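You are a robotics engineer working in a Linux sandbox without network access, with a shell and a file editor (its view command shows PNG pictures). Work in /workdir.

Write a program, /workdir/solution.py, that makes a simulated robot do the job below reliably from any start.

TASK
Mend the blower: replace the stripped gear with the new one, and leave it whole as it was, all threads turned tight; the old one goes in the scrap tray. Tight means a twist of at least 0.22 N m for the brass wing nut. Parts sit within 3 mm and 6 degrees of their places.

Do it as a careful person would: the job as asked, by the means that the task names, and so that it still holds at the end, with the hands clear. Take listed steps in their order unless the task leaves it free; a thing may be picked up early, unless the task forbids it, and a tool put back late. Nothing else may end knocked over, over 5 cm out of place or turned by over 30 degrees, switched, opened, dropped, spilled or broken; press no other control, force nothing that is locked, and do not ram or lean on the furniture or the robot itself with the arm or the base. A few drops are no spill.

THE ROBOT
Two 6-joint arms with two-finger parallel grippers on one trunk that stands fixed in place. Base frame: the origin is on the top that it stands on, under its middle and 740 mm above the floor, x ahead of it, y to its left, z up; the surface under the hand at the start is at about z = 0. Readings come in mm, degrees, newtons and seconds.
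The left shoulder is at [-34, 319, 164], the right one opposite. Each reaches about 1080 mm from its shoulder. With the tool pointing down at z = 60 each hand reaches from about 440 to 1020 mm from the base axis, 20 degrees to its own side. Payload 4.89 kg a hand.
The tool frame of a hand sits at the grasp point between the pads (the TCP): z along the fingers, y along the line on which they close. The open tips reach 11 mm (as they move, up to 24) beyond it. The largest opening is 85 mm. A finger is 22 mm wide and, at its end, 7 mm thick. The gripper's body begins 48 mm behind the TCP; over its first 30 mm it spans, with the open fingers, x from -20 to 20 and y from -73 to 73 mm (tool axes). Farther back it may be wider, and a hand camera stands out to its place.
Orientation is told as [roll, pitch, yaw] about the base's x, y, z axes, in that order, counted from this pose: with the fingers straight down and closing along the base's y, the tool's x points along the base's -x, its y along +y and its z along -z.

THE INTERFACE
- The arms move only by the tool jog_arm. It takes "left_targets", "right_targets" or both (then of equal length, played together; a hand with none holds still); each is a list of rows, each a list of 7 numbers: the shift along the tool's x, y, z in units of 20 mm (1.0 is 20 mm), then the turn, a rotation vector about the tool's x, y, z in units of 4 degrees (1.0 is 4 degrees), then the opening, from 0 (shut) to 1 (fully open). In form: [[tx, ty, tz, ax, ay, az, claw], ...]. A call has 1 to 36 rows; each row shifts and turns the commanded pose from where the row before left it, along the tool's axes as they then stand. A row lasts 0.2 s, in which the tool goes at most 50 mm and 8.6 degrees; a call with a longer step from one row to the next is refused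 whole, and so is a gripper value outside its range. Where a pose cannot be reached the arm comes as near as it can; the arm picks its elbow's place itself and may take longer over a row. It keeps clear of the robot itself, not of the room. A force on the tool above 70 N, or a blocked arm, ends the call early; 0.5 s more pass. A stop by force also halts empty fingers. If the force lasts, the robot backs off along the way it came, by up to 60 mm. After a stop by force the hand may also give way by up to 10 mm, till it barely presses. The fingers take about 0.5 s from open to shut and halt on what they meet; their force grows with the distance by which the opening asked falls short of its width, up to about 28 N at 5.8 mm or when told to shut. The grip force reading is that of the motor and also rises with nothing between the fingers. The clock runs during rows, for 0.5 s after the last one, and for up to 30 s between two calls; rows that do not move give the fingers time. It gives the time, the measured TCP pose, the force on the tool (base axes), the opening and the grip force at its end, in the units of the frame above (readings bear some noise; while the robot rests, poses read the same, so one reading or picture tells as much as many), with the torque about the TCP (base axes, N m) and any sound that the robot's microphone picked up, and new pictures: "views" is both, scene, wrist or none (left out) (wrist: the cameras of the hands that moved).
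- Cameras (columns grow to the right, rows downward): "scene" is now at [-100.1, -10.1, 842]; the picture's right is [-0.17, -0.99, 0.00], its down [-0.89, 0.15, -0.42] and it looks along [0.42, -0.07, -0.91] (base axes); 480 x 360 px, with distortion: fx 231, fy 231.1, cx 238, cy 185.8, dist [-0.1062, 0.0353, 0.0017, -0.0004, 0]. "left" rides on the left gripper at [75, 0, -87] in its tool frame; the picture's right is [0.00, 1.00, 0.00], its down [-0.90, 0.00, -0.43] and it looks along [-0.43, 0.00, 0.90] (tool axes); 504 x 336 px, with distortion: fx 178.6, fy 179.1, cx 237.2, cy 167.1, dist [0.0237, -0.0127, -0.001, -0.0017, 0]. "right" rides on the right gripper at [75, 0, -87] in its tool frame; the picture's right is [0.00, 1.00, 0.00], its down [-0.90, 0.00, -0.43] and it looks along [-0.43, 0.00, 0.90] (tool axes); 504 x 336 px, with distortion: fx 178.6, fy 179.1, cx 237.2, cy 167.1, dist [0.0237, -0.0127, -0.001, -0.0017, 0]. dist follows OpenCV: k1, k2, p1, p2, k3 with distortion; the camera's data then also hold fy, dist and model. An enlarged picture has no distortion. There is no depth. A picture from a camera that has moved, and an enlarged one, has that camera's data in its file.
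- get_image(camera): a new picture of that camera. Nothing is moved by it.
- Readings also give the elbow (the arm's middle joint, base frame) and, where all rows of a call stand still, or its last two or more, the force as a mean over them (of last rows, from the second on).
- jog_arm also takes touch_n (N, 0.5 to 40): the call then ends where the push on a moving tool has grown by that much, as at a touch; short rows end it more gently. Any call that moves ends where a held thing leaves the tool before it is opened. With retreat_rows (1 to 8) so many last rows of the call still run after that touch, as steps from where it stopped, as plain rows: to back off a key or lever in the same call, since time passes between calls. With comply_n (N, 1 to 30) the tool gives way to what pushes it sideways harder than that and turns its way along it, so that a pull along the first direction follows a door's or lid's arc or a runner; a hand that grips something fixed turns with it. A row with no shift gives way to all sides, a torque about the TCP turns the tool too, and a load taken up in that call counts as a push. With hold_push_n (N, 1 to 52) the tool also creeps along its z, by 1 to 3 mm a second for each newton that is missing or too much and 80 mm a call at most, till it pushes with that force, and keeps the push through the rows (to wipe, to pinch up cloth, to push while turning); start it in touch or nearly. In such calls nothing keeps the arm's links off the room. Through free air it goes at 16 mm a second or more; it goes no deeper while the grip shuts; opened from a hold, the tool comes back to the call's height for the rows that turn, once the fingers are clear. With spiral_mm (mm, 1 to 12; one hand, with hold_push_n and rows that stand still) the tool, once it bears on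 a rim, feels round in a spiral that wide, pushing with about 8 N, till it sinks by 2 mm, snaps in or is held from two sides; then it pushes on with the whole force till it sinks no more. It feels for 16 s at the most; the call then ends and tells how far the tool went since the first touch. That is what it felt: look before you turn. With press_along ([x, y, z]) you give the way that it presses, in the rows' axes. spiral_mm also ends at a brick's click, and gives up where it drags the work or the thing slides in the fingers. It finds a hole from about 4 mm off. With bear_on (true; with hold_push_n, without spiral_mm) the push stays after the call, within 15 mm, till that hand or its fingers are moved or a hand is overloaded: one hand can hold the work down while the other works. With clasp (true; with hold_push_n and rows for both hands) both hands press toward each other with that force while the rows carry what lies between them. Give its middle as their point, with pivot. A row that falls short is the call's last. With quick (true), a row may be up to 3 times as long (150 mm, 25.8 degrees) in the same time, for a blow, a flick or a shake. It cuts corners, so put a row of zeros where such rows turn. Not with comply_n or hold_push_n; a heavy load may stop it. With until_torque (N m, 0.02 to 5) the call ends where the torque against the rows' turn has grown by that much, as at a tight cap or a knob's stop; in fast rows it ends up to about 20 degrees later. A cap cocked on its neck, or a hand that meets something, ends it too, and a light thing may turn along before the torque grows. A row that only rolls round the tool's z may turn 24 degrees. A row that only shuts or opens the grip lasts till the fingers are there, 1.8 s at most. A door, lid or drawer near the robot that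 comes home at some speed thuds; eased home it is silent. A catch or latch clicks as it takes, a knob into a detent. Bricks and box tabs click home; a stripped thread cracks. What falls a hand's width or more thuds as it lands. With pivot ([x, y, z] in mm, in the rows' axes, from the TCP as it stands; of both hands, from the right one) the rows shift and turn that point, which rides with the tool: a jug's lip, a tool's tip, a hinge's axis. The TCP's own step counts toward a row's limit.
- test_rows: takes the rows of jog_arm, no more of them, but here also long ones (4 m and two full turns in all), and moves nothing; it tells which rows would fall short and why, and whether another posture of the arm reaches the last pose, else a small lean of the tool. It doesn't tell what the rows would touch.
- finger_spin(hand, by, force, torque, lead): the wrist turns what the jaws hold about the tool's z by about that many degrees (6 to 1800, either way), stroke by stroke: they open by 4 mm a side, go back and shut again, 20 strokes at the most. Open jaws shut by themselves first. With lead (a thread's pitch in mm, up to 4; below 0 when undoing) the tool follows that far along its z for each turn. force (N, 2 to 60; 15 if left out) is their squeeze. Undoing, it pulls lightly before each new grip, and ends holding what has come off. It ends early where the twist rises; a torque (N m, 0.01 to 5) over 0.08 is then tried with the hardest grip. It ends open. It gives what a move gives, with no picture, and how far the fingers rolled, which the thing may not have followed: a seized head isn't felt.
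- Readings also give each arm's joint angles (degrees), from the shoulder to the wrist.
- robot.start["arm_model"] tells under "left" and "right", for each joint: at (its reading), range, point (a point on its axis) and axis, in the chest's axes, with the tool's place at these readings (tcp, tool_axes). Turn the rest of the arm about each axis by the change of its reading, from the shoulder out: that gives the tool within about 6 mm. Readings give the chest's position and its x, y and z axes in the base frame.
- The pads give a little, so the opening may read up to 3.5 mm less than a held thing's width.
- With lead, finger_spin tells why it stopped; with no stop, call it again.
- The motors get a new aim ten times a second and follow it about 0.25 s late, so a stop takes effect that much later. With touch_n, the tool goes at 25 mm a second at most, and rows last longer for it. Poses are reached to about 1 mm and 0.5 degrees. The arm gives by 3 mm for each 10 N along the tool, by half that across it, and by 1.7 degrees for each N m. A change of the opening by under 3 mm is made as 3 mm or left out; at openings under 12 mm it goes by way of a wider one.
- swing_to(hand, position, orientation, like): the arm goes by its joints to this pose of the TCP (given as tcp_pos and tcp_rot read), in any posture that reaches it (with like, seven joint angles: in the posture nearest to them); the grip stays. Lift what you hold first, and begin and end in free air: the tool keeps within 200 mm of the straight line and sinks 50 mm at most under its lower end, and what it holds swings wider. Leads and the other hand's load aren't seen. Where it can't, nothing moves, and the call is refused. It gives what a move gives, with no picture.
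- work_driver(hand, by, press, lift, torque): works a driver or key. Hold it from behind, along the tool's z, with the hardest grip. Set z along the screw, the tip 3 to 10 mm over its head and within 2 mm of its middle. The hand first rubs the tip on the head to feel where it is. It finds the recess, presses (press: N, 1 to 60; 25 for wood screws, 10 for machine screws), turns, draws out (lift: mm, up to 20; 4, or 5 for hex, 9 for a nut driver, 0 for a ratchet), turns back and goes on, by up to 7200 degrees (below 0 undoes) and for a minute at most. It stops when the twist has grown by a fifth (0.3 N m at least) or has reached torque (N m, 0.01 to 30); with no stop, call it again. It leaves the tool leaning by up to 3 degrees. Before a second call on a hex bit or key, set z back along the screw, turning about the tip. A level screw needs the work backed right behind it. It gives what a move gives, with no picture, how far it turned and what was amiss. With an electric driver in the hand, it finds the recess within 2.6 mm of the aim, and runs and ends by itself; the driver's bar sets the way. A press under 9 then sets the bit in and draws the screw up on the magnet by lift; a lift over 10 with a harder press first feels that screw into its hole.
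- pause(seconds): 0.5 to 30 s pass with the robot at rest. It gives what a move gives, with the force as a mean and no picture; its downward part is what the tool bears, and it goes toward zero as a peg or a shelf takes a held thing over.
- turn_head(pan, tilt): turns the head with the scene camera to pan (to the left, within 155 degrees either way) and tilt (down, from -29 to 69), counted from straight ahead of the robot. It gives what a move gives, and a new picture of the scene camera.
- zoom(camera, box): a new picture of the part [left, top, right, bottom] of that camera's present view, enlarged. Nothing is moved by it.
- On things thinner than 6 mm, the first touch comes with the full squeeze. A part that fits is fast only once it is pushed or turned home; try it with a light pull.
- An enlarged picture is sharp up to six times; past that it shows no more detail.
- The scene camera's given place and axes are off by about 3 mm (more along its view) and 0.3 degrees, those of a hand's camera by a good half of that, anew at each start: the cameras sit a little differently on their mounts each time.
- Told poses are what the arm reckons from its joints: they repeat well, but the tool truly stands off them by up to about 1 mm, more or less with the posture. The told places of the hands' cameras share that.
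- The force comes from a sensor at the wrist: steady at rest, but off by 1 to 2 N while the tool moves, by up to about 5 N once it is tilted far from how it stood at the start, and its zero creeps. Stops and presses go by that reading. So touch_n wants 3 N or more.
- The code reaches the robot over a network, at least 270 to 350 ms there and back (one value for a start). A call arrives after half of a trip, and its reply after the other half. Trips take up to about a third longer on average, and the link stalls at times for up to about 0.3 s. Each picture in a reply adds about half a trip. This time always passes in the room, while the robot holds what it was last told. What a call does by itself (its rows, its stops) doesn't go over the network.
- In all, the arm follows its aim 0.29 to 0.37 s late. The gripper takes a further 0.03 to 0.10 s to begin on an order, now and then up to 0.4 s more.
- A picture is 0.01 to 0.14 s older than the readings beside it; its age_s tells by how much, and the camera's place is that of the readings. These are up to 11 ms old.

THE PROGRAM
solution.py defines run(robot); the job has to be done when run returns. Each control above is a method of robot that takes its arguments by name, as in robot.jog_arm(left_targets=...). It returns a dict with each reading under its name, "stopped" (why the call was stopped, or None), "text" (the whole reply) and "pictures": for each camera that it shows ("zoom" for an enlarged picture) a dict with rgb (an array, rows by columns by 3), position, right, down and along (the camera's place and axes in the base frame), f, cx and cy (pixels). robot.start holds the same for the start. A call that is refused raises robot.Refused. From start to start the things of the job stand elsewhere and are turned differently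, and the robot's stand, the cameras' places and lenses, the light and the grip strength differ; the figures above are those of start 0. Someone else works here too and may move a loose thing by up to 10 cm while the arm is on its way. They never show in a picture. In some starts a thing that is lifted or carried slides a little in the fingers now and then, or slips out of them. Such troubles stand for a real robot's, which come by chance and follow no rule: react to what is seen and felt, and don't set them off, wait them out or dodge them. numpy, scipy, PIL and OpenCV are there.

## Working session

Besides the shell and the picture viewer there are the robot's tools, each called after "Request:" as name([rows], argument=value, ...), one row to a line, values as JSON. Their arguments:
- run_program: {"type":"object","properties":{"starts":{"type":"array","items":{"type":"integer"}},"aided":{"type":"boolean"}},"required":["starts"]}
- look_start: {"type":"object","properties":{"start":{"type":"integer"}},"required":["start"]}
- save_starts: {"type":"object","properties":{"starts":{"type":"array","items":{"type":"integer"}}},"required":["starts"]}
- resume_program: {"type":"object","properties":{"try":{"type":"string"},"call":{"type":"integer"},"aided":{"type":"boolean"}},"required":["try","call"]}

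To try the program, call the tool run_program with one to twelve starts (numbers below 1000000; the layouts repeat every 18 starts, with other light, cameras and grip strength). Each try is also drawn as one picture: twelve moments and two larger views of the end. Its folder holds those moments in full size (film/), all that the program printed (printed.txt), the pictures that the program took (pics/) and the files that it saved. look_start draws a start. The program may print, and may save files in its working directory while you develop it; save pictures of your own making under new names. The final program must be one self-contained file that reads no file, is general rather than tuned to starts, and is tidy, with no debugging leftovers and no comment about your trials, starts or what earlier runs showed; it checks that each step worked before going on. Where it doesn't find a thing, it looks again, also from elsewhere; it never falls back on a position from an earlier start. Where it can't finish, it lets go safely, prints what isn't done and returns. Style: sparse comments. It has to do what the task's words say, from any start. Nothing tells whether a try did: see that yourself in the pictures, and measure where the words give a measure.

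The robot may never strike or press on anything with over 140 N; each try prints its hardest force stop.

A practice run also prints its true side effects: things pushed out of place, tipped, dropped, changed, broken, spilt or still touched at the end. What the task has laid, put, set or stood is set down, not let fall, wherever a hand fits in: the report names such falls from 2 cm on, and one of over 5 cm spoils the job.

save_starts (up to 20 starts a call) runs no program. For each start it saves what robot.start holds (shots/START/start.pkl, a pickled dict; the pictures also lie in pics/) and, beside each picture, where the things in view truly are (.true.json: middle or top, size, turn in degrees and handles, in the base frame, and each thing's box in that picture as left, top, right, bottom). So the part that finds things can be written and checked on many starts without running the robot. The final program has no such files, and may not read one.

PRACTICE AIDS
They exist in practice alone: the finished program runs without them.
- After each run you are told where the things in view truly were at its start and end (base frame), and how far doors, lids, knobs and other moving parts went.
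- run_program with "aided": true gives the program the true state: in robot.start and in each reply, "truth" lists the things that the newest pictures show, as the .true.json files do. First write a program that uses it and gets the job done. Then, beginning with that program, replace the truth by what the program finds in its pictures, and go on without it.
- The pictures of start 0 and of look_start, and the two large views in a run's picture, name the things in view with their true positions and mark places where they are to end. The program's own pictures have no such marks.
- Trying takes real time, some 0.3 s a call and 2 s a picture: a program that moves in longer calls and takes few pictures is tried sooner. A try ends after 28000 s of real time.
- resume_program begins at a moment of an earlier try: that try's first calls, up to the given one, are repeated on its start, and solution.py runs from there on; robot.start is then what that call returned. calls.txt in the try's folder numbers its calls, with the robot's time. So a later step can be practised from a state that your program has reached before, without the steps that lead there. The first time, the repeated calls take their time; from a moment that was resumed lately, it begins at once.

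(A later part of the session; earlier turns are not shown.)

```bash
cd /workdir; cat src/i_job.py
```

```text
# ---------------------------------------------------------------- gripping a part that lies anyhow

SLANTS = np.array(list(itertools.product(np.arange(-45, 61, 7.5), (0, -15, 15, -30, 30))))
SLANTED = np.array([frame(pitch=lean, roll=side) @ FLIP for lean, side in SLANTS])
AWKWARD = np.abs(SLANTS) @ [0.15, 0.5]


@functools.lru_cache(maxsize=None)
def gripper_dots(gap):
    return gripper_shape(gap).dots(3)


def tilts(part, hold):
    """How far from upright the part is, for each slant of the tool."""
    return np.degrees(np.arccos(np.clip(SLANTED[:, 2, :3] @ (hold @ inv(part.rest))[:3, 2], -1, 1)))


def setting(part, hold, gap):
    """How ill the held part can be set upright on the table, and the pose in which that goes best."""
    lowest = (apply(hold, part.shape.corners) @ SLANTED[:, 2, :3].T).min(0)
    fall = np.maximum(0, lowest - (gripper_dots(round(gap)) @ SLANTED[:, 2, :3].T).min(0))
    costs = tilts(part, hold) + AWKWARD + fall ** 2 / 3
    k = costs.argmin()
    return costs[k], raised(SLANTED[k] @ hold, fall[k] - lowest[k])


class Relief:
    """The heights of what stands round a part, with and without it."""

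    def __init__(self, part, others):
        self.dots = apply(part.pose, part.shape.dots(1.5))
        axis = np.arange(-part.radius - 110, part.radius + 110, 1.5)
        spots = np.stack(np.meshgrid(axis, axis, indexing='ij'), -1) + self.dots[:, :2].mean(0)
        own, ground = (shape.heights(spots.reshape(-1, 2)).reshape(spots.shape[:2])
                       for shape in (Shape().add(part.shape, part.pose), others))
        self.corner, self.ground = spots[0, 0], cv2.dilate(ground, np.ones((3, 3))) + 1.5
        self.whole = np.maximum(self.ground, own)

    def lack(self, heights, tool, gap):
        """How much higher the gripper would have to be."""
        points = apply(tool, gripper_dots(round(gap)))
        i, j = np.clip(np.round((points[:, :2] - self.corner) / 1.5).astype(int), 0, len(heights) - 1).T
        return (heights[i, j] - points[:, 2]).max()

    def pinch(self, tips, spare):
        """The deepest grip at or above these tips: its flaw, the tool's pose and the width. None if it wouldn't hold."""
        for _ in range(4):
            x, y, z = apply(inv(tips), self.dots).T
            between = (np.abs(x) < 11) & (z < 0) & (z > -38)
            low, high = y[between].min(initial=1000), y[between].max(initial=-1000)
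            width = high - low
            if not 10 < width < 85 - spare:
                return None
            tips = tips @ frame(y=(low + high) / 2)
            tool = tips @ frame(z=-fingertip(width))
            lack = max(self.lack(self.ground, tool, width), self.lack(self.whole, tool, width + spare))
            if lack < 0.3:
                contacts = [np.c_[x, z][between & (np.abs(y - side) < 0.8)] for side in (low, high)]
                inset = min(np.minimum(11 - np.abs(spots[:, 0]), -spots[:, 1]).max() for spots in contacts)
                skew = cdist(*contacts).min() / width
                return (5 * max(0, 7 - inset) + 80 * skew, tool, width) if inset > 2.5 and skew < 0.45 else None
            tips = raised(tips, lack)
        return None


# ---------------------------------------------------------------- handling the parts

HOVER = 85.0
LEANS = (0, 8, -8, 15, -15, 22, -22)


class Handling(Bench):
    @property
    def slipped(self):
        """Whether the fingers are shut on nothing, or on the bare stud or shaft."""
        x, y, z = apply(inv(self.blower.pose) @ self.arm.at, [0, 0, 20])
        return self.arm.gap < (15 if min(abs(x), abs(x - SHAFT)) < 16 and abs(y) < 10 and z < 141 else 3)

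    def strain(self, arm, part, pose, grasp, touched):
        """How ill it suits the arm to grip the part there, and to rise with it."""
        tool = pose @ grasp
        slant = 0.0
        if self.blower in touched and part is not self.nut:
            slant = abs(wrap(yaw_of(inv(self.blower.pose) @ tool), 180))
        if slant > 25:
            return np.inf
        load = NO_LOAD if pose is part.pose else carried(inv(grasp), part.balls)
        strains = [self.space.strain(arm, T, part.opening, load, part, touched) for T in (tool, raised(tool, HOVER))]
        if self.blower in touched and part is self.nut:
            strains.append(self.window(arm, tool)[0])
        return slant / 2 + max(strains)

    def window(self, arm, tool):
        """How ill it suits the arm to turn the wing nut, and the roll round which its strokes go best."""
        poses = [arm.pose([*arm.polar(tool)[:5], roll]) for roll in range(-165, 166, 55)]
        touched = self.round_about(self.blower)
        strains = [self.space.strain(arm, T, self.nut.opening, NO_LOAD, self.nut, touched) for T in poses]
        return min((max(strains[k:k + 5]), 55 * (k - 1)) for k in range(3))

    def round_about(self, thing):
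        """What the fingers may come close to at that thing."""
        return [self.blower, *self.blower.parts] if thing is self.blower or thing in self.blower.parts else [thing]

    def goals(self, part, target):
        if target is self.blower:
            return part.alike(self.blower.pose @ part.seat)
        return [self.tray.pose @ frame(x, 0, 4, yaw) for x in (0, -22, 22) for yaw in range(0, 360, 40)]

    def reluctance(self, arm, tool):
        """What speaks against that hand: a change of arms, and grips like this one that went wrong."""
        alike = sum(one is arm and norm(step_between(tool, other)) < 15 for one, other in self.missed)
        return 25 * (arm is not self.arm) + 15 * (not arm.calibrated) + 80 * alike

    def carriage(self, arm, part, grasp, target, start):
        """The strain and index of the goals to which the arm can carry the part, the easiest first."""
        goals, state = self.goals(part, target), (part.width, carried(inv(grasp), part.balls), part)
        costs = [self.strain(arm, part, goal, grasp, self.round_about(target)) for goal in goals]
        for k in np.argsort(costs)[:4]:
            if costs[k] < np.inf and self.space.passable(arm, start, raised(goals[k] @ grasp, HOVER), state):
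                yield costs[k], k

    def choose(self, part, target=None, leans=LEANS):
        """The arm and grasp that serve best to take the part and bring it to the target, if any do."""
        best, choice = np.inf, None
        upright = part is self.nut and part in self.blower.parts
        for lean, arm, turn in itertools.product([0] if upright else leans, self.arms, part.turns):
            grasp = part.grasp(turn, lean)
            over = raised(part.pose @ grasp, HOVER)
            cost = 4 * abs(lean) + self.reluctance(arm, part.pose @ grasp)
            if cost < best:
                cost += self.strain(arm, part, part.pose, grasp, self.round_about(part))
            if cost < best and target:
                cost += next(self.carriage(arm, part, grasp, target, over), [np.inf])[0]
            if cost < best and self.space.passable(arm, arm.at, over, (part.opening, NO_LOAD, None)):
                best, choice = cost, (arm, grasp)
                said = arm.name, turn, lean, round(cost)  #dbg
        print('choose', part.name, target and target.name, choice and said)  #dbg
        return choice

    def reach_over(self, arm, tool, opening):
        self.missed.append((arm, tool))
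        arm.opening = opening
        if not self.space.go(arm, raised(tool, HOVER)):
            raise Stuck(f'no clear way for the {arm.name} arm')

    def take_hold(self, part, arm, grasp):
        """Close the fingers on the part, looking at it on the way."""
        seated = part in self.blower.parts
        base = self.blower if seated else part
        self.use(arm)
        if not arm.calibrated:
            self.calibrate(base)
        self.reach_over(arm, part.pose @ grasp, part.opening)
        self.sight(base, 25)
        if seated and part is self.crank:
            turn = yaw_of(self.sight_on_blower(part, 10))
            part.seat = frame(*part.seat[:3, 3], turn)
            self.new.seat = frame(*self.new.seat[:3, 3], -GEARING * turn)
        if seated and part is self.nut:
            local = self.sight_on_blower(part, 90)
            self.blower.parts[part] = frame(z=local[2, 3], yaw=yaw_of(local))
            self.blower.update()
            arm.mid_roll = self.window(arm, part.pose @ grasp)[1]
            grasp = min(map(part.grasp, part.turns), key=lambda one: abs(arm.polar(part.pose @ one)[5] - arm.mid_roll))
        above = 25 if seated else part.boxes[0, 5]
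        arm.settle(raised(part.pose @ grasp, HOVER))
        if arm.creep(above - HOVER, 8, gently=0):
            raise Gone(base)
        if not seated:
            self.sight(part)
        arm.settle(raised(part.pose @ grasp, above))
        if arm.creep((part.pose @ grasp - arm.at)[2, 3], 6, gently=6):
            raise Gone(base)
        arm.settle(part.pose @ grasp)
        arm.idle_twist = arm.reading('moment')[2]
        arm.grip(0)
        print('  gripped', part.name, arm.gap, arm.reading('ft_force'), arm.reading('moment'), step_between(part.pose @ grasp, arm.at))  #dbg
        if not part.fills(arm.gap):
            raise Gone(base)
        arm.held, arm.hold, part.fell = part, inv(grasp), None
        self.missed.pop()

    def lift(self):
        """Draw the part off the blower or up from the table."""
        arm, part = self.arm, self.held
        drawn = 0.0
        if part in self.blower.parts:
            drawn = part.draw + 4
            if arm.creep(drawn, 15, gently=0):
                raise Stuck(f'the {part.name} does not come off')
            del self.blower.parts[part]
            self.blower.update()
        arm.move(raised(arm.at, HOVER - drawn))
        self.sight_held()

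    def lower(self, goal, gently=20, beyond=8):
        """Go straight down till the load bears; tells how far it then is above the goal."""
        if not self.arm.creep(goal[2, 3] - beyond - self.arm.at[2, 3], 6, gently):
            raise Stuck(f'nothing bears the {self.held.name}')
        if self.slipped:
            raise Stuck(f'the {self.held.name} has slipped out')
        return self.arm.at[2, 3] - goal[2, 3]

    def let_go(self, opening=None):
        arm, part = self.arm, self.held
        self.place(part, arm.at @ arm.hold)
        arm.grip(opening or max(part.opening, min(arm.gap + 10, 85)))
        arm.held = None
        arm.move(raised(arm.at, HOVER))

    def lay_down(self, shared=False, blind=False):
        """Lay the part on a free place. Blind, it isn't known well how it sits in the fingers."""
        arm, part = self.arm, self.held
        grasp, attitude = inv(arm.hold), setting(part, arm.hold, arm.gap)[1] if blind else part.rest
        attitude = frame(*-apply(attitude, part.middle)[:2]) @ attitude
        for spot in itertools.islice(self.space.free_spots(arm, part, shared), 20):
            poses = [frame(*spot, 0, yaw) @ attitude for yaw in range(0, 360, 30)]
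            poses = [pose for pose in poses if self.space.table.bare[cell_of(apply(pose, part.corners))].min() > 8]
            ranked = sorted(((self.strain(arm, part, pose, grasp, []), pose) for pose in poses), key=lambda one: one[0])
            pose = next((pose for cost, pose in ranked[:3]
                         if cost < np.inf and self.space.go(arm, raised(pose @ grasp, HOVER))), None)
            if pose is None:
                continue
            if not blind:
                self.sight_held()
                grasp = inv(arm.hold)
                arm.settle(raised(pose @ grasp, HOVER))
            short = self.lower(pose @ grasp, 60, 30) if blind else self.lower(pose @ grasp)
            print('  laid', part.name, round(short, 1))  #dbg
            if short < 5 or blind:
                self.let_go()
                part.pose, part.astray = pose, blind
                return self.seek(part) if blind else self.sight(part, 25)
            arm.move(raised(arm.at, HOVER - short))
        raise Stuck(f'no room on the table for the {part.name}')

    def bring(self, target):
        """Carry the part over the target and look at both. Gives the pose where the part is to go."""
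        arm, part = self.arm, self.held

        def over():
            return raised(self.goals(part, target)[k] @ inv(arm.hold), HOVER)

        for _, k in self.carriage(arm, part, inv(arm.hold), target, arm.at):
            if part is self.cover:
                # From straight above, the cover would hide the blower.
                asides = [(self.space.strain(arm, T, *arm.state), T) for T in (over() @ frame(y=y) for y in (-125, 125))]
                if any(cost < np.inf and self.space.go(arm, T) for cost, T in sorted(asides, key=lambda one: one[0])):
                    self.sight(target, 25)
            if self.space.go(arm, over()):
                self.sight_held()
                if part is not self.cover:
                    self.sight(target, 25)
                arm.settle(over())
                return self.goals(part, target)[k]
        raise Stuck(f'the {target.name} is out of reach')

    def push(self, rows=None, **options):
        arm = self.arm
        arm.jog(rows or [arm.row()] * 3, hold_push_n=8, press_along=(-arm.at[2, :3]).tolist(), **options)
        print('  push', len(rows or []), options, arm.reading('ft_force'), self.link.readings['stopped'])  #dbg

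    def rock(self):
        """Turn the part to and fro under a light push, so that teeth or flats can drop in."""
        arm = self.arm
        turn = np.r_[0, 0, 0, arm.at[2, :3] * (0.5 if self.held is self.cover else 2.5)]
        self.push([arm.row(turn * way) for way in [1] * 4 + [-1] * 8 + [1] * 6 + [-1] * 2])

    def feel(self):
        """Feel round for the hole."""
        self.push(spiral_mm=3)

    def slide_on(self, pose):
        """Slide the part down onto the blower, to that pose."""
        arm, part = self.arm, self.held
        goal = pose @ inv(arm.hold)
        if arm.creep(part.draw + 5 - HOVER, 6, gently=0):
            raise Stuck(f'the {part.name} met something over the blower')
        arm.settle(raised(goal, part.draw + 5))
        for remedy in (self.push, self.feel, self.rock, self.feel, self.rock, None):
            short = self.lower(goal, gently=HOVER)
            print('  lowered', part.name, round(short, 2), arm.reading('ft_force'), arm.reading('moment'), step_between(goal, arm.at))  #dbg
            if -4 < short < 3:
                self.blower.parts[part] = inv(self.blower.pose) @ pose
                return self.let_go()
            if short < 0 or not remedy:
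                raise Stuck(f'the {part.name} does not go on')
            remedy()


# ---------------------------------------------------------------- picking up what has fallen

class Righting(Handling):
    def choose_pinch(self, part):
        """The arm, tool pose, width and opening that serve best to set the part upright."""
        relief = Relief(part, self.surroundings(part))
        turned = [(awkward, frame(yaw=yaw) @ slant)
                  for awkward, slant in zip(AWKWARD, SLANTED) for yaw in range(0, 360, 10)]
        hopes = [awkward + min(tilts(part, inv(T) @ part.pose) + AWKWARD) for awkward, T in turned]
        best, choice, blocked = np.inf, None, 0
        for k, site, x, spare in itertools.product(np.argsort(hopes), apply(part.pose, part.sites), (0, -7, 7), (13, 7)):
            if hopes[k] + 25 > best or blocked > 40:
                break
            grip = relief.pinch(frame(*site) @ turned[k][1] @ frame(x, 0, 11), spare)
            if not grip:
                continue
            flaw, tool, width = grip
            flaw += turned[k][0] + setting(part, inv(tool) @ part.pose, width)[0] + 15 * (spare < 10)
            for arm in self.arms:
                cost, over = flaw + self.reluctance(arm, tool) / 2, raised(tool, HOVER)
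                if cost < best:
                    cost += max(self.space.strain(arm, T, width + spare, NO_LOAD, part, self.things)
                                for T in (tool, over)) / 3
                if cost < best and not self.space.passable(arm, arm.at, over, (width + spare, NO_LOAD, None)):
                    blocked += 1
                elif cost < best:
                    best, choice = cost, (arm, tool, width, width + spare)
                    said = arm.name, SLANTS[k // 36], round(width), spare, 'hope', round(hopes[k]), 'grip', round(grip[0]), 'cost', round(cost)  #dbg
        if not choice:
            part.lost = True
            raise Stuck(f'the {part.name} lies where the fingers cannot take it')
        print('pinch', part.name, *said)  #dbg
        return choice

    def way_out(self, part):
        """How far and which way the part has to go to be out from under the gear case."""
        x, y, z = apply(inv(self.blower.pose) @ part.pose, part.shape.dots(3)).T
        under = (z < 44) & (x > 0) & (x < 106) & (np.abs(y) < 48)
        if not under.any():
            return 0.0, UP
        lengths = [112 - x[under].min(), 54 - y[under].min(), 54 + y[under].max()]
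        return min(lengths), self.blower.pose[:3, :3] @ [(1, 0, 0.03), (0, 1, 0.03), (0, -1, 0.03)][np.argmin(lengths)]

    def pinch_up(self, part):
        arm, tool, width, opening = self.choose_pinch(part)
        self.use(arm)
        self.reach_over(arm, tool, opening)
        arm.settle(raised(tool, HOVER))
        if all(arm.creep((tool - arm.at)[2, 3], 6, gently=40) for _ in range(2)) and (arm.at - tool)[2, 3] > 3:
            raise Gone(part)
        arm.grip(0)
        print('  pinched', part.name, round(width, 1), arm.gap, arm.reading('ft_force'), step_between(tool, arm.at))  #dbg
        if arm.gap < max(3.5, width / 4):
            raise Gone(part)
        arm.held, arm.hold, part.fell = part, inv(arm.at) @ part.pose, None
        length, way = self.way_out(part)
        if length and arm.creep(length, 9, gently=0, way=way) or arm.creep(HOVER, 9, gently=0):
            arm.creep(tool[2, 3] - arm.at[2, 3], 4, gently=HOVER)
            self.let_go(opening)
            raise Gone(part)
        self.missed.pop()

    def right(self, part):
        """Stand the part upright on a free place, turning it over in stages if need be."""
        for _ in range(5):
            self.pinch_up(part)
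            self.lay_down(blind=True)
            if not part.astray:
                return
        raise Stuck(f'the {part.name} does not stand')


# ---------------------------------------------------------------- the wing nut

PITCH, HUB = 1.25, 17.5
TIGHT = 0.45  # N m; well over the 0.22 asked for, as friction and noise add to the reading


class Threading(Handling):
    def roll_rows(self, by, pace=22.5):
        count = int(np.ceil(abs(by) / pace))
        return [self.arm.row([0, 0, 0, 0, 0, by / count]) for _ in range(count)]

    def stroke_left(self, way):
        """How far the hand may still roll clockwise (way 1) or the other way (-1)."""
        return 90 - way * self.arm.side * (self.arm.polar(self.arm.at)[5] - self.arm.mid_roll)

    def stroke(self, by, pace, **options):
        """Turn the nut, following the thread; tells whether that ended early."""
        arm = self.arm
        rows = self.roll_rows(by, pace)
        rows.insert(len(rows) // 2, arm.row([0, 0, PITCH * by / 360, 0, 0, 0]))
        stopped = arm.jog(rows + [arm.row()], **options)
        print('  stroke', round(by), arm.reading('ft_force'), arm.reading('moment'), arm.at[:3, 3], arm.gap, stopped)  #dbg
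        if abs(arm.gap - self.nut.width) > 2:
            raise Stuck('the wing nut has turned in the fingers')
        return bool(stopped)

    def regrip(self, roll, width):
        """Let go of the nut, roll the hand and take the nut again, where it has that width."""
        arm = self.arm
        arm.opening = self.nut.opening
        rows = [arm.row(), *self.roll_rows(roll), arm.row()]
        arm.opening = 0
        if arm.jog(rows + [arm.row()]) or abs(arm.gap - width) > 3:
            raise Stuck('the wing nut was missed')

    def threaded(self):
        """Whether the nut holds against a light pull."""
        arm = self.arm
        before = arm.rest()
        arm.jog([arm.row([0, 0, -2.5, 0, 0, 0])] + [arm.row()] * 4)
        pull = (before - arm.reading('ft_force'))[2]
        print('  pull', before, round(pull, 1), arm.at[:3, 3])  #dbg
        arm.jog([arm.row([0, 0, 2.5, 0, 0, 0]), arm.row()])
        return pull > 2.8

    def nut_height(self):
        return (inv(self.blower.pose) @ self.arm.at @ self.arm.hold)[2, 3]

    def unscrew(self):
        pace = 6.0
        for _ in range(22):
            if self.stroke_left(-1) > 5:
                self.stroke(-self.stroke_left(-1), pace)
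                pace = 22.5
            if self.nut_height() > self.nut.seat[2, 3] - 1.2 and not self.threaded():
                return
            self.regrip(180, self.nut.width)
        raise Stuck('the wing nut does not come off')

    def run_down(self):
        """Turn the nut down, slowly on the last turns; tells whether the twist rose."""
        self.arm.jog([self.arm.row([0, 0, 0.6, 0, 0, 0])])
        while self.nut_height() > NUT_DOWN - 3:
            pace = 22.5 if self.nut_height() > NUT_DOWN + 1.5 else 7.5
            if self.stroke_left(1) > 5 and self.stroke(self.stroke_left(1), pace, until_torque=0.12):
                return True
            self.regrip(-180, self.nut.width)
        return False

    def tighten(self):
        """Shut the fingers on the hub, so that they bear on the wings' faces, and turn till the twist stays high."""
        arm, twists = self.arm, [0.0]
        self.regrip(-80 if self.stroke_left(-1) > 55 else 100, HUB)
        while min(twists[-2:]) < TIGHT:
            if len(twists) > 32:
                raise Stuck('the wing nut does not get tight')
            arm.jog(self.roll_rows(3 if twists[-1] < TIGHT else 1) + [arm.row()] * 3)
            twists.append(arm.reading('moment')[2] - arm.idle_twist)
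            print('   twist', round(arm.polar(arm.at)[5], 1), arm.reading('ft_force'), arm.reading('moment'), arm.gap, self.link.readings['stopped'])  #dbg
        print('  twists', np.array(twists), arm.idle_twist, arm.gap)  #dbg


# ---------------------------------------------------------------- the job

class Job(Threading, Righting):
    def grab(self, part, target=None):
        """Take hold of the part, first moving it to a better place if no firm grasp serves where it is."""
        choice = self.choose(part, target, LEANS[:3] if target else LEANS)
        if not choice and (target or part not in self.blower.parts):
            if part in self.blower.parts or self.choose(part):
                self.pick(part)
                self.lay_down(shared=True)
            else:
                self.right(part)
            choice = self.choose(part, target) or self.choose(part)
        if not choice:
            raise Stuck(f'the {part.name} is out of reach')
        self.take_hold(part, *choice)

    def pick(self, part, target=None):
        if self.held is part:
            return
        self.grab(part, target)
        if part is self.nut and part in self.blower.parts:
            self.unscrew()
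        self.lift()

    def put_aside(self, part):
        if part in self.blower.parts or self.held is part:
            self.pick(part)
            self.lay_down()

    def scrapped(self, part):
        extent = np.abs(apply(inv(self.tray.pose) @ part.pose, part.shape.corners)).max(0)
        return part is self.old and self.held is not part and np.all(extent < [66, 51, 58])

    def scrap(self, part):
        if self.scrapped(part):
            part.astray = False
            return
        self.pick(part, self.tray)
        pose = self.bring(self.tray)
        short = self.lower(pose @ inv(self.arm.hold))
        print('  in tray', round(short, 1))  #dbg
        if short > 6:
            raise Stuck(f'the {part.name} is not on the floor of the tray')
        self.let_go()
        self.sight(self.tray)

    def sits(self, part):
        """Whether the part is seen in its place on the blower."""
        self.sight(self.blower, 10)
        local = self.sight_on_blower(part)
        return norm((local - part.seat)[:3, 3]) < 2.5 and tilt_of(local) < 5.5

    def put_on(self, part):
        if part in self.blower.parts:
            self.put_aside(part)
        self.pick(part, self.blower)
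        self.slide_on(self.bring(self.blower))
        if not self.sits(part):
            raise Stuck(f'the {part.name} does not sit in its place')

    def screw_on(self, nut):
        if nut not in self.blower.parts:
            self.put_on(nut)
        self.grab(nut)
        bears = self.run_down()
        if bears:
            self.tighten()
        self.blower.parts[nut] = frame(z=NUT_DOWN)
        self.let_go()
        self.sight(self.blower, 10)
        if self.sight_on_blower(nut, 90)[2, 3] > NUT_DOWN + 2.5:
            self.put_aside(nut)
            raise Stuck('the wing nut did not go down the thread')
        if not bears:
            raise Stuck('the wing nut is not tight yet')

    def free_hand(self):
        """Get the hand up and clear. A part that is still on the blower is left there."""
        arm, part = self.arm, self.held
        if part in self.blower.parts and part is not self.nut and not self.slipped:
            arm.creep(-part.draw - 8, 4, gently=part.draw + 8)
        if not part or part in self.blower.parts or self.slipped:
            arm.held = None
            arm.grip(arm.opening or min(85.0, arm.gap + 10))
        if arm.at[2, 3] < 230:
            arm.creep(min(HOVER, 240 - arm.at[2, 3]), 25, gently=0)

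    def recover(self, trouble, repeated):
        """Come back to a state in which the place of every thing is known, and every part is upright."""
        if isinstance(trouble, Gone):
            thing = trouble.thing
            thing.lost = True
            thing.astray |= thing in self.blower.parts or thing in self.parts and repeated
        elif self.held and self.slipped:
            self.held.pose, self.held.lost, self.held.astray = self.arm.at @ self.arm.hold, True, True
        if self.arm:
            self.free_hand()
        if self.held and not any(thing.lost for thing in self.things):
            self.lay_down(blind=True)
        for thing in self.things:
            if thing.lost:
                self.seek(thing)
        for part in self.parts:
            if part.astray and not self.held and not (repeated and self.scrapped(part)):
                self.right(part)

    def attempt(self, step, part):
        troubles = []
        while len(troubles) < 9:
            try:
                if troubles:
                    self.recover(troubles[-1], str(troubles[-1]) in map(str, troubles[:-1]))
                return step(part)
            except Stuck as trouble:
                print(f'Trouble: {trouble}.')
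                troubles.append(trouble)
        raise troubles[-1]

    def steps(self):
        return [('take off the crank', self.put_aside, self.crank), ('take off the wing nut', self.put_aside, self.nut),
                ('take off the cover', self.put_aside, self.cover), ('scrap the stripped gear', self.scrap, self.old),
                ('put on the new gear', self.put_on, self.new), ('put on the cover', self.put_on, self.cover),
                ('tighten the wing nut', self.screw_on, self.nut), ('put on the crank', self.put_on, self.crank)]

    def withdraw(self):
        """Set down whatever is held, and park."""
        if self.arm and self.held:
            self.free_hand()
        if self.held:
            try:
                self.lay_down(blind=True)
            except Stuck:
                if self.held:
                    self.arm.creep(-self.arm.at[2, 3], 4)
                    self.let_go()
        self.use(None)


def run(robot):
    job = Job(robot)
    steps = job.steps()
    try:
        job.survey()
        while steps:
            job.attempt(*steps[0][1:])
            del steps[0]
        print('The blower is mended.')
    except Stuck as trouble:
        print(f'Giving up, as {trouble}. Not done: {", ".join(step[0] for step in steps)}.')
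    try:
        job.withdraw()
    except Stuck as trouble:
        print(f'The hands are not parked, as {trouble}.')
```

View /workdir/runs/027_start254/film.png

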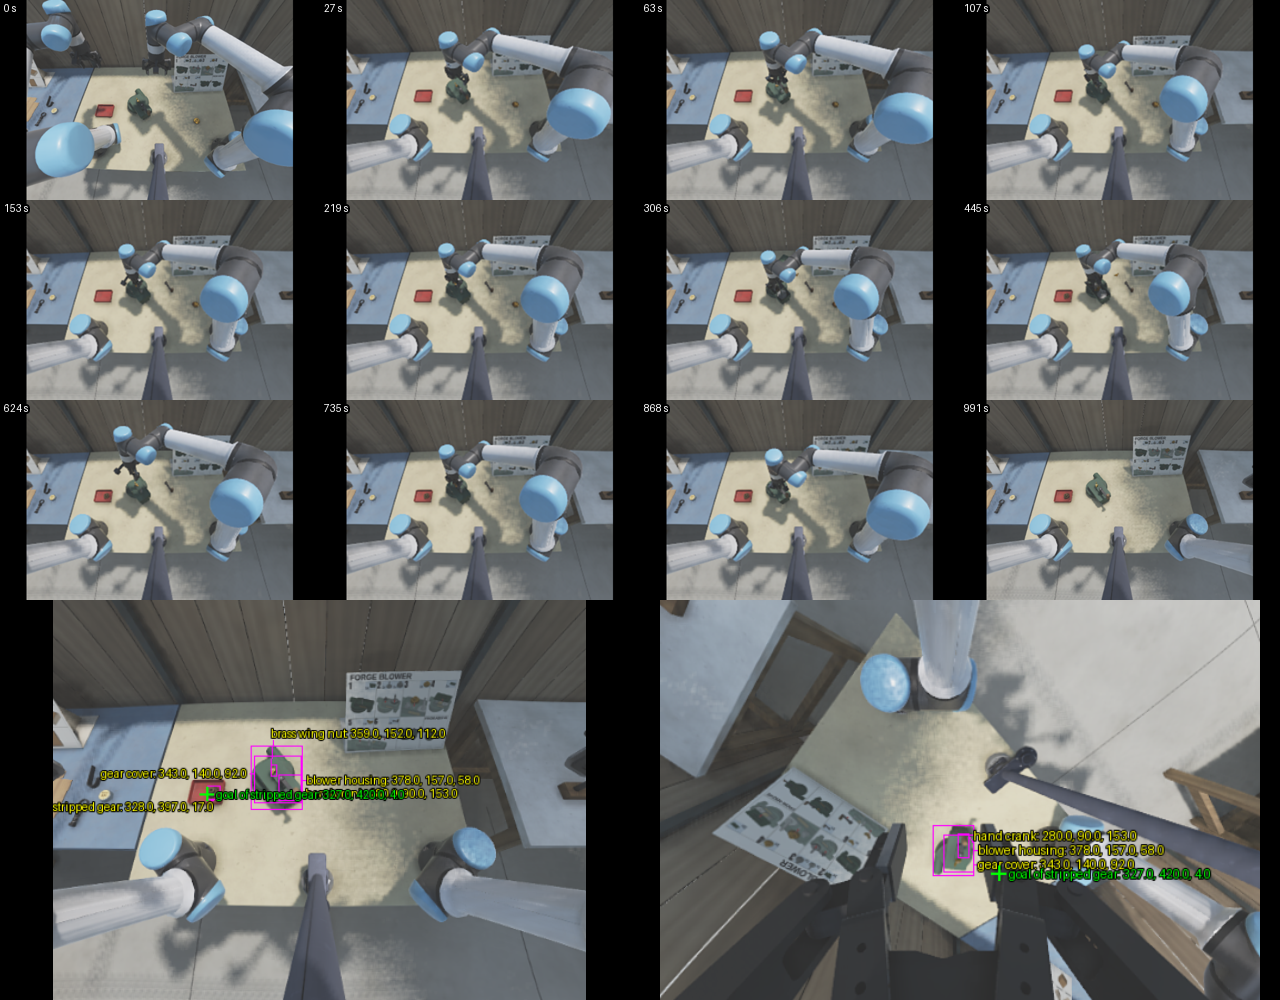

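```bash
cd /workdir; cat src/c_parts.py; cat dev/lib.py dev/build.py; ls dev
```

```text
# ---------------------------------------------------------------- the things of the job
# The blower's frame stands on the table under the stud, with x toward the crank's shaft.

SHAFT, PINION, NUT_DOWN, GEARING = 57.5, -37.5, 102.0, 28 / 18


def toothed(count, disc, tip, z0, z1, half):
    shape = Shape().round(disc, z0, disc, z1, foot=False, sides=False)
    side = np.array([[disc - 0.3, half], [tip - 2.2, 0.85 * half], [tip, 0.45]])
    plan = np.vstack([side * [1, -1], side[::-1]])
    tooth = Shape().solid(np.c_[plan, np.full(6, z0)], np.c_[plan, np.full(6, z1 - 1.2)], foot=False)
    for k in range(count):
        shape.add(tooth, frame(yaw=360 / count * k))
    return shape


def gear_shape():
    shape = toothed(18, 19.65, 24.73, 1, 12, 1.7).round(12.03, 12, 12.03, 25).line(ring(5.1, 25))
    return shape.line(ring(5.1, 1), -UP).line(ring(19.65, 1), -UP)


def cover_shape():
    shape = Shape().box(-66, 106, -48, 48, 0, 4, 9, foot=False).box(-16.9, 72.6, -12.9, 12.9, 4, 20, 6.7)
    return shape.line(ring(4.6, 20)).line(ring(7.5, 20, SHAFT))


def nut_shape():
    x, z = np.array([[7, 2.5], [17.2, 6.2], [19.95, 12.7], [19.95, 21.2], [13.9, 21.2], [7, 13.6]]).T
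    wing = Shape().solid(np.c_[x, np.full(6, -2.3), z], np.c_[x, np.full(6, 2.3), z])
    hub = Shape().round(9.7, 0, 7.57, 12.4).line(ring(4.2, 12.4)).line(ring(4.2, 0), -UP)
    return hub.add(wing).add(wing, frame(yaw=180))


def crank_shape():
    shape = Shape().box(-9.9, 9.9, -9.9, 9.9, 0, 17.65, 3.9).line(outline(-5.1, 5.1, -5.1, 5.1, 17.65))
    return shape.box(9, 91.3, -6.8, 6.8, 7.4, 13.1).barrel([(9.3, 15), (11, 36), (10.9, 53), (8.1, 62)], 83.4)


def walls(x0, x1, y0, y1, z0, z1, thick):
    shape = Shape().box(x0, x0 + thick, y0 + 4, y1 - 4, z0, z1).box(x1 - thick, x1, y0 + 4, y1 - 4, z0, z1)
    return shape.box(x0 + 4, x1 - 4, y0, y0 + thick, z0, z1).box(x0 + 4, x1 - 4, y1 - thick, y1, z0, z1)


def tray_shape():
    shape = Shape().add(walls(-63.5, 63.5, -48.5, 48.5, 0, 22.5, 3).box(-62, 62, -47, 47, 0, 3), drawn=False)
    return shape.line(outline(-65, 65, -50, 50, 23.2, 8)).line(outline(-64, 64, -49, 49, 1, 8))


def leaflet_shape():
    face = np.array([[0, -210, 1], [0, 210, 1], [134, 210, 265], [134, -210, 265]])
    stand = Shape().solid(outline(1, 195, -209, 209, 0), outline(135, 140, -209, 209, 264))
    return Shape().line(face, normal=(-0.89, 0, 0.45)).add(stand, drawn=False)


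def housing_shape(covered):
    shape = Shape().box(SHAFT - 4.46, SHAFT + 4.46, -4.46, 4.46, 124.6, 139.5, foot=None, top=False)
    shape.line(outline(SHAFT - 3.15, SHAFT + 3.15, -3.15, 3.15, 140.7)).round(6.9, 75, 6.9, 124.6, SHAFT, foot=None)
    shape.round(4, 53, 4, 114.5, foot=None, top=False).line(ring(3.15, 116))
    if not covered:
        shape.add(walls(-65, 105, -47, 47, 52, 80, 3), drawn=False)
        shape.line(outline(-66.3, 106, -47.6, 47.6, 81.5, 9)).line(outline(-61.5, 101.5, -43.1, 43.1, 81.5, 5))
        shape.round(12.2, 66, 12.2, 75.2, SHAFT).line(ring(32.15, 66, SHAFT, n=36))
        shape.round(9.05, 66, 9.05, 79, PINION).line(ring(4.4, 79, PINION)).line(ring(12.15, 66, PINION))
    return shape


def fan_shape():
    mouth = ring(23, 0)[:, [2, 0, 1]] + [-143, 64.4, 23.3]
    shape = Shape().round(71, 0, 71, 45, -33.6, -3.3, foot=False, top=False, sides=False)
    return shape.solid(mouth, mouth + [103, 0, 0], top=None)


def fingertip(gap):
    """How far the tips reach beyond the TCP."""
    return 11 + 57.15 * (np.sqrt(1 - ((gap / 2 - 5.2) / 57.15) ** 2) - 0.757)


def gripper_shape(gap):
    """What the gripper hides from its camera, in the tool's frame."""
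    y, tip = gap / 2, fingertip(gap)
    finger = Shape().box(-11, 11, y, y + 7, tip - 38, tip)
    finger.solid(outline(-8, 8, y + 5, y + 14, tip - 15), outline(-14, 14, y + 2, y + 24, tip - 44))
    finger.solid(outline(-14, 14, y + 2, y + 30, tip - 42), outline(-20, 20, 5, 73, -70))
    return Shape().box(-38, 38, -42, 42, -140, -62).add(finger).add(finger, frame(yaw=180))


class Thing:
    """Something that stands on the table; boxes (x0, x1, y0, y1, z0, z1) enclose it."""

    def __init__(self, name, shape, boxes, colour=None, period=360):
        self.name, self.shape, self.colour, self.period = name, shape, colour, period
        self.boxes = np.array(boxes, float)
        self.corners = np.array([c for box in self.boxes for c in itertools.product(box[:2], box[2:4], box[4:])])
        self.middle = (self.corners.min(0) + self.corners.max(0)) / 2
        self.radius = np.linalg.norm((self.corners - self.middle)[:, :2], axis=1).max()
        self.rest = np.eye(4)
        self.pose, self.lost, self.astray = None, False, False

    def distances(self, balls):
        local = apply(inv(self.pose), balls[:, :3])[:, None]
        outside = np.maximum(self.boxes[:, 0::2] - local, local - self.boxes[:, 1::2])
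        return np.linalg.norm(np.maximum(outside, 0), axis=2).min(1) - balls[:, 3]

    def alike(self, pose):
        return [pose @ frame(yaw=yaw) for yaw in range(0, 360, self.period)]


class Part(Thing):
    """A part of the blower.

    seat, draw: where it is set on, and how far it slides on. grip, width, opening, turns: how it is held when upright.
    sites: where it may be pinched when astray; the first is the middle of its colour, give or take spread.
    rolls: the other ways in which it can lie on the table. tumbles: how it may lie on other things.
    clarity: the evidence that a good picture of it gives.
    """

    def __init__(self, *thing, seat, draw, grip, width, opening, turns, balls, sites, rolls, tumbles, clarity,
                 spread=14, rest=np.eye(4)):
        super().__init__(*thing)
        self.seat, self.draw, self.clarity, self.rest = seat, draw, clarity, rest
        self.grip, self.width, self.opening, self.turns, self.balls = grip, width, opening, turns, balls
        self.sites, self.tumbles, self.spread, self.fell = np.array(sites, float), tumbles, spread, None
        rolled = [frame(roll=roll) for roll in rolls]
        self.lies = [rest, *(raised(T, -apply(T, self.shape.corners)[:, 2].min()) for T in rolled)]

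    def fills(self, gap):
        """Whether the fingers' gap tells of a proper grip; the pads give a little."""
        return -3.8 < gap - self.width < 2.5

    def grasp(self, turn, lean=0.0):
        """The tool's pose in the part's frame."""
        tips = raised(frame(*self.grip, yaw=turn, pitch=lean), 11 * abs(np.sin(np.radians(lean))))
        return tips @ FLIP @ frame(z=-fingertip(self.width))


class Blower(Thing):
    """The housing, with the parts that are on it now and their poses in its frame."""

    def __init__(self, parts):
        super().__init__('blower', None, [[-105, 38, -75, 90, 0, 46], [-143, -40, 41, 88, 0, 47], [-4, 4, -4, 4, 0, 116],
                                          [-66, 106, -48, 48, 0, 83], [50, 65, -7, 7, 0, 141]], 'green')
        self.parts, self.rough = parts, None
        self.update()

    def update(self):
        covered = any(part.name == 'cover' for part in self.parts)
        self.shape, self.rough = housing_shape(covered), fan_shape().add(housing_shape(covered))
        for part, local in self.parts.items():
            if not (covered and 'gear' in part.name):
                # The crank may stand turned, so it doesn't serve to measure the housing.
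                self.shape.add(part.shape, local, drawn=part.name != 'crank')
                self.rough.add(part.shape, local)
            if self.pose is not None:
                part.pose = self.pose @ local
        inside = Shape().box(-64, 104, -46, 46, 40, 82 if covered else 53, 8)
        self.rough.add(inside.round(35, 53, 35, 65.5, SHAFT).round(15, 53, 15, 65.5, PINION), drawn=False)


def chain(a, b, radius, n):
    """Balls (x, y, z, r) in a row, standing for something long."""
    return np.c_[np.linspace(a, b, n), np.full(n, float(radius))]


def make_leaflet():
    return Thing('leaflet', leaflet_shape(), [[z / 2, 195, -210, 210, 0, z + 22] for z in range(0, 265, 22)])


def make_tray():
    sides = [[-65, -61, -50, 50, 0, 24], [61, 65, -50, 50, 0, 24], [-65, 65, -50, -46, 0, 24], [-65, 65, 46, 50, 0, 24]]
    return Thing('scrap tray', tray_shape(), [[-65, 65, -50, 50, 0, 3], *sides], 'red', 180)


def make_gear(name, colour, clarity):
    return Part(name, gear_shape(), [[-23, 23, -23, 23, 0, 25]], colour, 20, seat=frame(z=54), draw=62,
                grip=(0, 0, 14), width=24, opening=42, turns=range(0, 360, 20),
                balls=np.c_[ring(14, 12, n=6), np.full(6, 12)],
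                sites=[(0, 0, 7), (0, 0, 18)], rolls=(90, 132, 180), tumbles=attitudes(13, 20, 180), clarity=clarity)


def make_cover():
    return Part('cover', cover_shape(), [[-66, 106, -48, 48, 0, 4], [-17, 73, -13, 13, 4, 20]], 'green', 360,
                seat=frame(z=82), draw=59, grip=(45, 0, 6.5), width=26, opening=47, turns=(0, 180),
                balls=np.vstack([chain([-52, y, 8], [92, y, 8], 18, 6) for y in (-32, 32)]),
                sites=[(22, 0, 12), (5, 0, 12), (42, 0, 12)], rolls=(), tumbles=attitudes(9, 360, 45), clarity=0.65,
                spread=50)


def make_nut():
    return Part('wing nut', nut_shape(), [[-21, 21, -9, 9, 0, 21]], 'gold', 180, seat=frame(z=110), draw=6,
                grip=(0, 0, 4.5), width=41.6, opening=52, turns=(90, 270), balls=chain([-12, 0, 11], [12, 0, 11], 11, 2),
                sites=[(0, 0, 8), (0, 0, 16)], rolls=(-105, 180), tumbles=attitudes(22, 180, 180), clarity=0.65)


def make_crank():
    return Part('crank', crank_shape(), [[-10, 92, -10, 10, 0, 18], [72, 95, -12, 12, 0, 62]], 'brown', 360,
                seat=frame(SHAFT, 0, 124.7), draw=16, grip=(0, 0, 2.5), width=19.9, opening=44, turns=(0, 180),
                balls=np.vstack([chain([0, 0, 11], [84, 0, 11], 12, 6), chain([84, 0, 30], [84, 0, 52], 13, 2)]),
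                sites=[(83.4, 0, 38), (45, 0, 11), (0, 0, 9)], rolls=(90, -90), tumbles=attitudes(15, 360, 180),
                clarity=0.65, rest=frame(z=0.8, pitch=5.3))
import glob, pickle, json, sys, time
for _f in sorted(glob.glob('/workdir/src/*.py')): exec(compile(open(_f).read(), _f, 'exec'))
def load(f): return pickle.load(open(f,'rb'))
def truths(i):
    T={}
    for f in glob.glob(f'/workdir/shots/{i}/pics/*.true.json'):
        for t in json.load(open(f))['things']: T[t['name']]=t
    return T
def sheet(ims,cols,out='/tmp/m.png'):
    ims=[i if i.ndim==3 else np.dstack([i]*3) for i in ims]
    h=max(i.shape[0] for i in ims); w=max(i.shape[1] for i in ims)
    W=np.zeros((h*((len(ims)+cols-1)//cols),w*cols,3),np.uint8)
    for k,i in enumerate(ims): W[h*(k//cols):h*(k//cols)+i.shape[0],w*(k%cols):w*(k%cols)+i.shape[1]]=i
    cv2.imwrite(out,W)
def overlay(p,items,up=1,gamma=0.65):
    im=cv2.resize((255*(p.rgb/max(np.percentile(p.rgb,99.5),1)).clip(0,1)**gamma).astype(np.uint8)[...,::-1],None,fx=up,fy=up,interpolation=cv2.INTER_CUBIC)
    for shape,T in items:
        _,uv,_=p.trace(shape,T,700)
        for u,v in (uv+0.5)*up-0.5: cv2.circle(im,(int(round(u)),int(round(v))),1 if up>1 else 0,(255,0,255),-1)
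    return im
def label(im,t):
    im=np.ascontiguousarray(im); cv2.putText(im,t,(4,16),0,0.5,(0,255,255),1); return im
def loadlog(d):
    log=load(d if d.endswith('.pkl') else f'/workdir/runs/{d}/log.pkl')
    for _,_,r in log:
        if isinstance(r,dict):
            for p in (r.get('pictures') or {}).values():
                if 'png' in p: p['rgb']=cv2.imdecode(np.frombuffer(p.pop('png'),np.uint8),1)
    return log
np.set_printoptions(precision=2, suppress=True, linewidth=200)
def sightings(pattern='*'):
    for f in sorted(glob.glob(f'/workdir/dev/h/{pattern}.pkl')):
        recs=load(f)
        for r in recs:
            r['run']=f.split('/')[-1][:-4]; sc=Shape(); sc.solids=r['solids']; r['pic']=Picture(r['data'],r['mount'],sc)
        yield from recs
def part_named(n): return {'cover':make_cover,'wing nut':make_nut,'crank':make_crank}.get(n,lambda:make_gear(n,'gold' if 'new' in n else 'brown',.5 if 'new' in n else .35))()
def blower_of(r): return Blower({part_named(n):l for n,l in r['parts'].items()})
"""build.py [final | dev] [extra.py] [log.pkl N]"""
import glob, sys, re
a=sys.argv[1:]
src=''.join(open(f).read() for f in sorted(glob.glob('/workdir/src/*.py')))
if a[0]=='final':
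    src=''.join(l for l in src.splitlines(True) if not l.rstrip().endswith('#dbg'))
else:
    rest=a[1:]
    if rest and rest[0].endswith('.py'): src+='\n\n'+open(rest.pop(0)).read()
    src+='\nREPLAY = %r\n'%((rest[0],int(rest[1])) if rest else None,)+open('/workdir/dev/harness.py').read()
open('/workdir/solution.py','w').write(src)
compile(src,'solution.py','exec'); print(len(src.splitlines()),'lines')
base.py
build.py
drops.py
ed.py
f.sh
fallen_crank.pkl
fallen_gear.pkl
fallen_nut.pkl
fit_gear.py
fit_open.py
fit_top.py
fuzz.py
h
harness.py
harvest.py
lay.pkl
lib.py
lint.py
maps.py
mk_tables.py
mont.py
shapefit.py
state.py
t_busy.py
t_col.py
t_col2.py
t_find.py
t_fing.py
t_free.py
t_gold.py
t_judge.py
t_kin.py
t_leaf.py
t_leaf2.py
t_open.py
t_open2.py
t_pinch.py
t_plan.py
t_survey.py
t_tab.py
t_w.py
t_why.py
tables.pkl
teeth.py
tools.py
v.py
x_drop.py
x_slip.py
x_survey.py
x_survey2.py
x_tight.py
xopen.pkl
xtop.pkl
```

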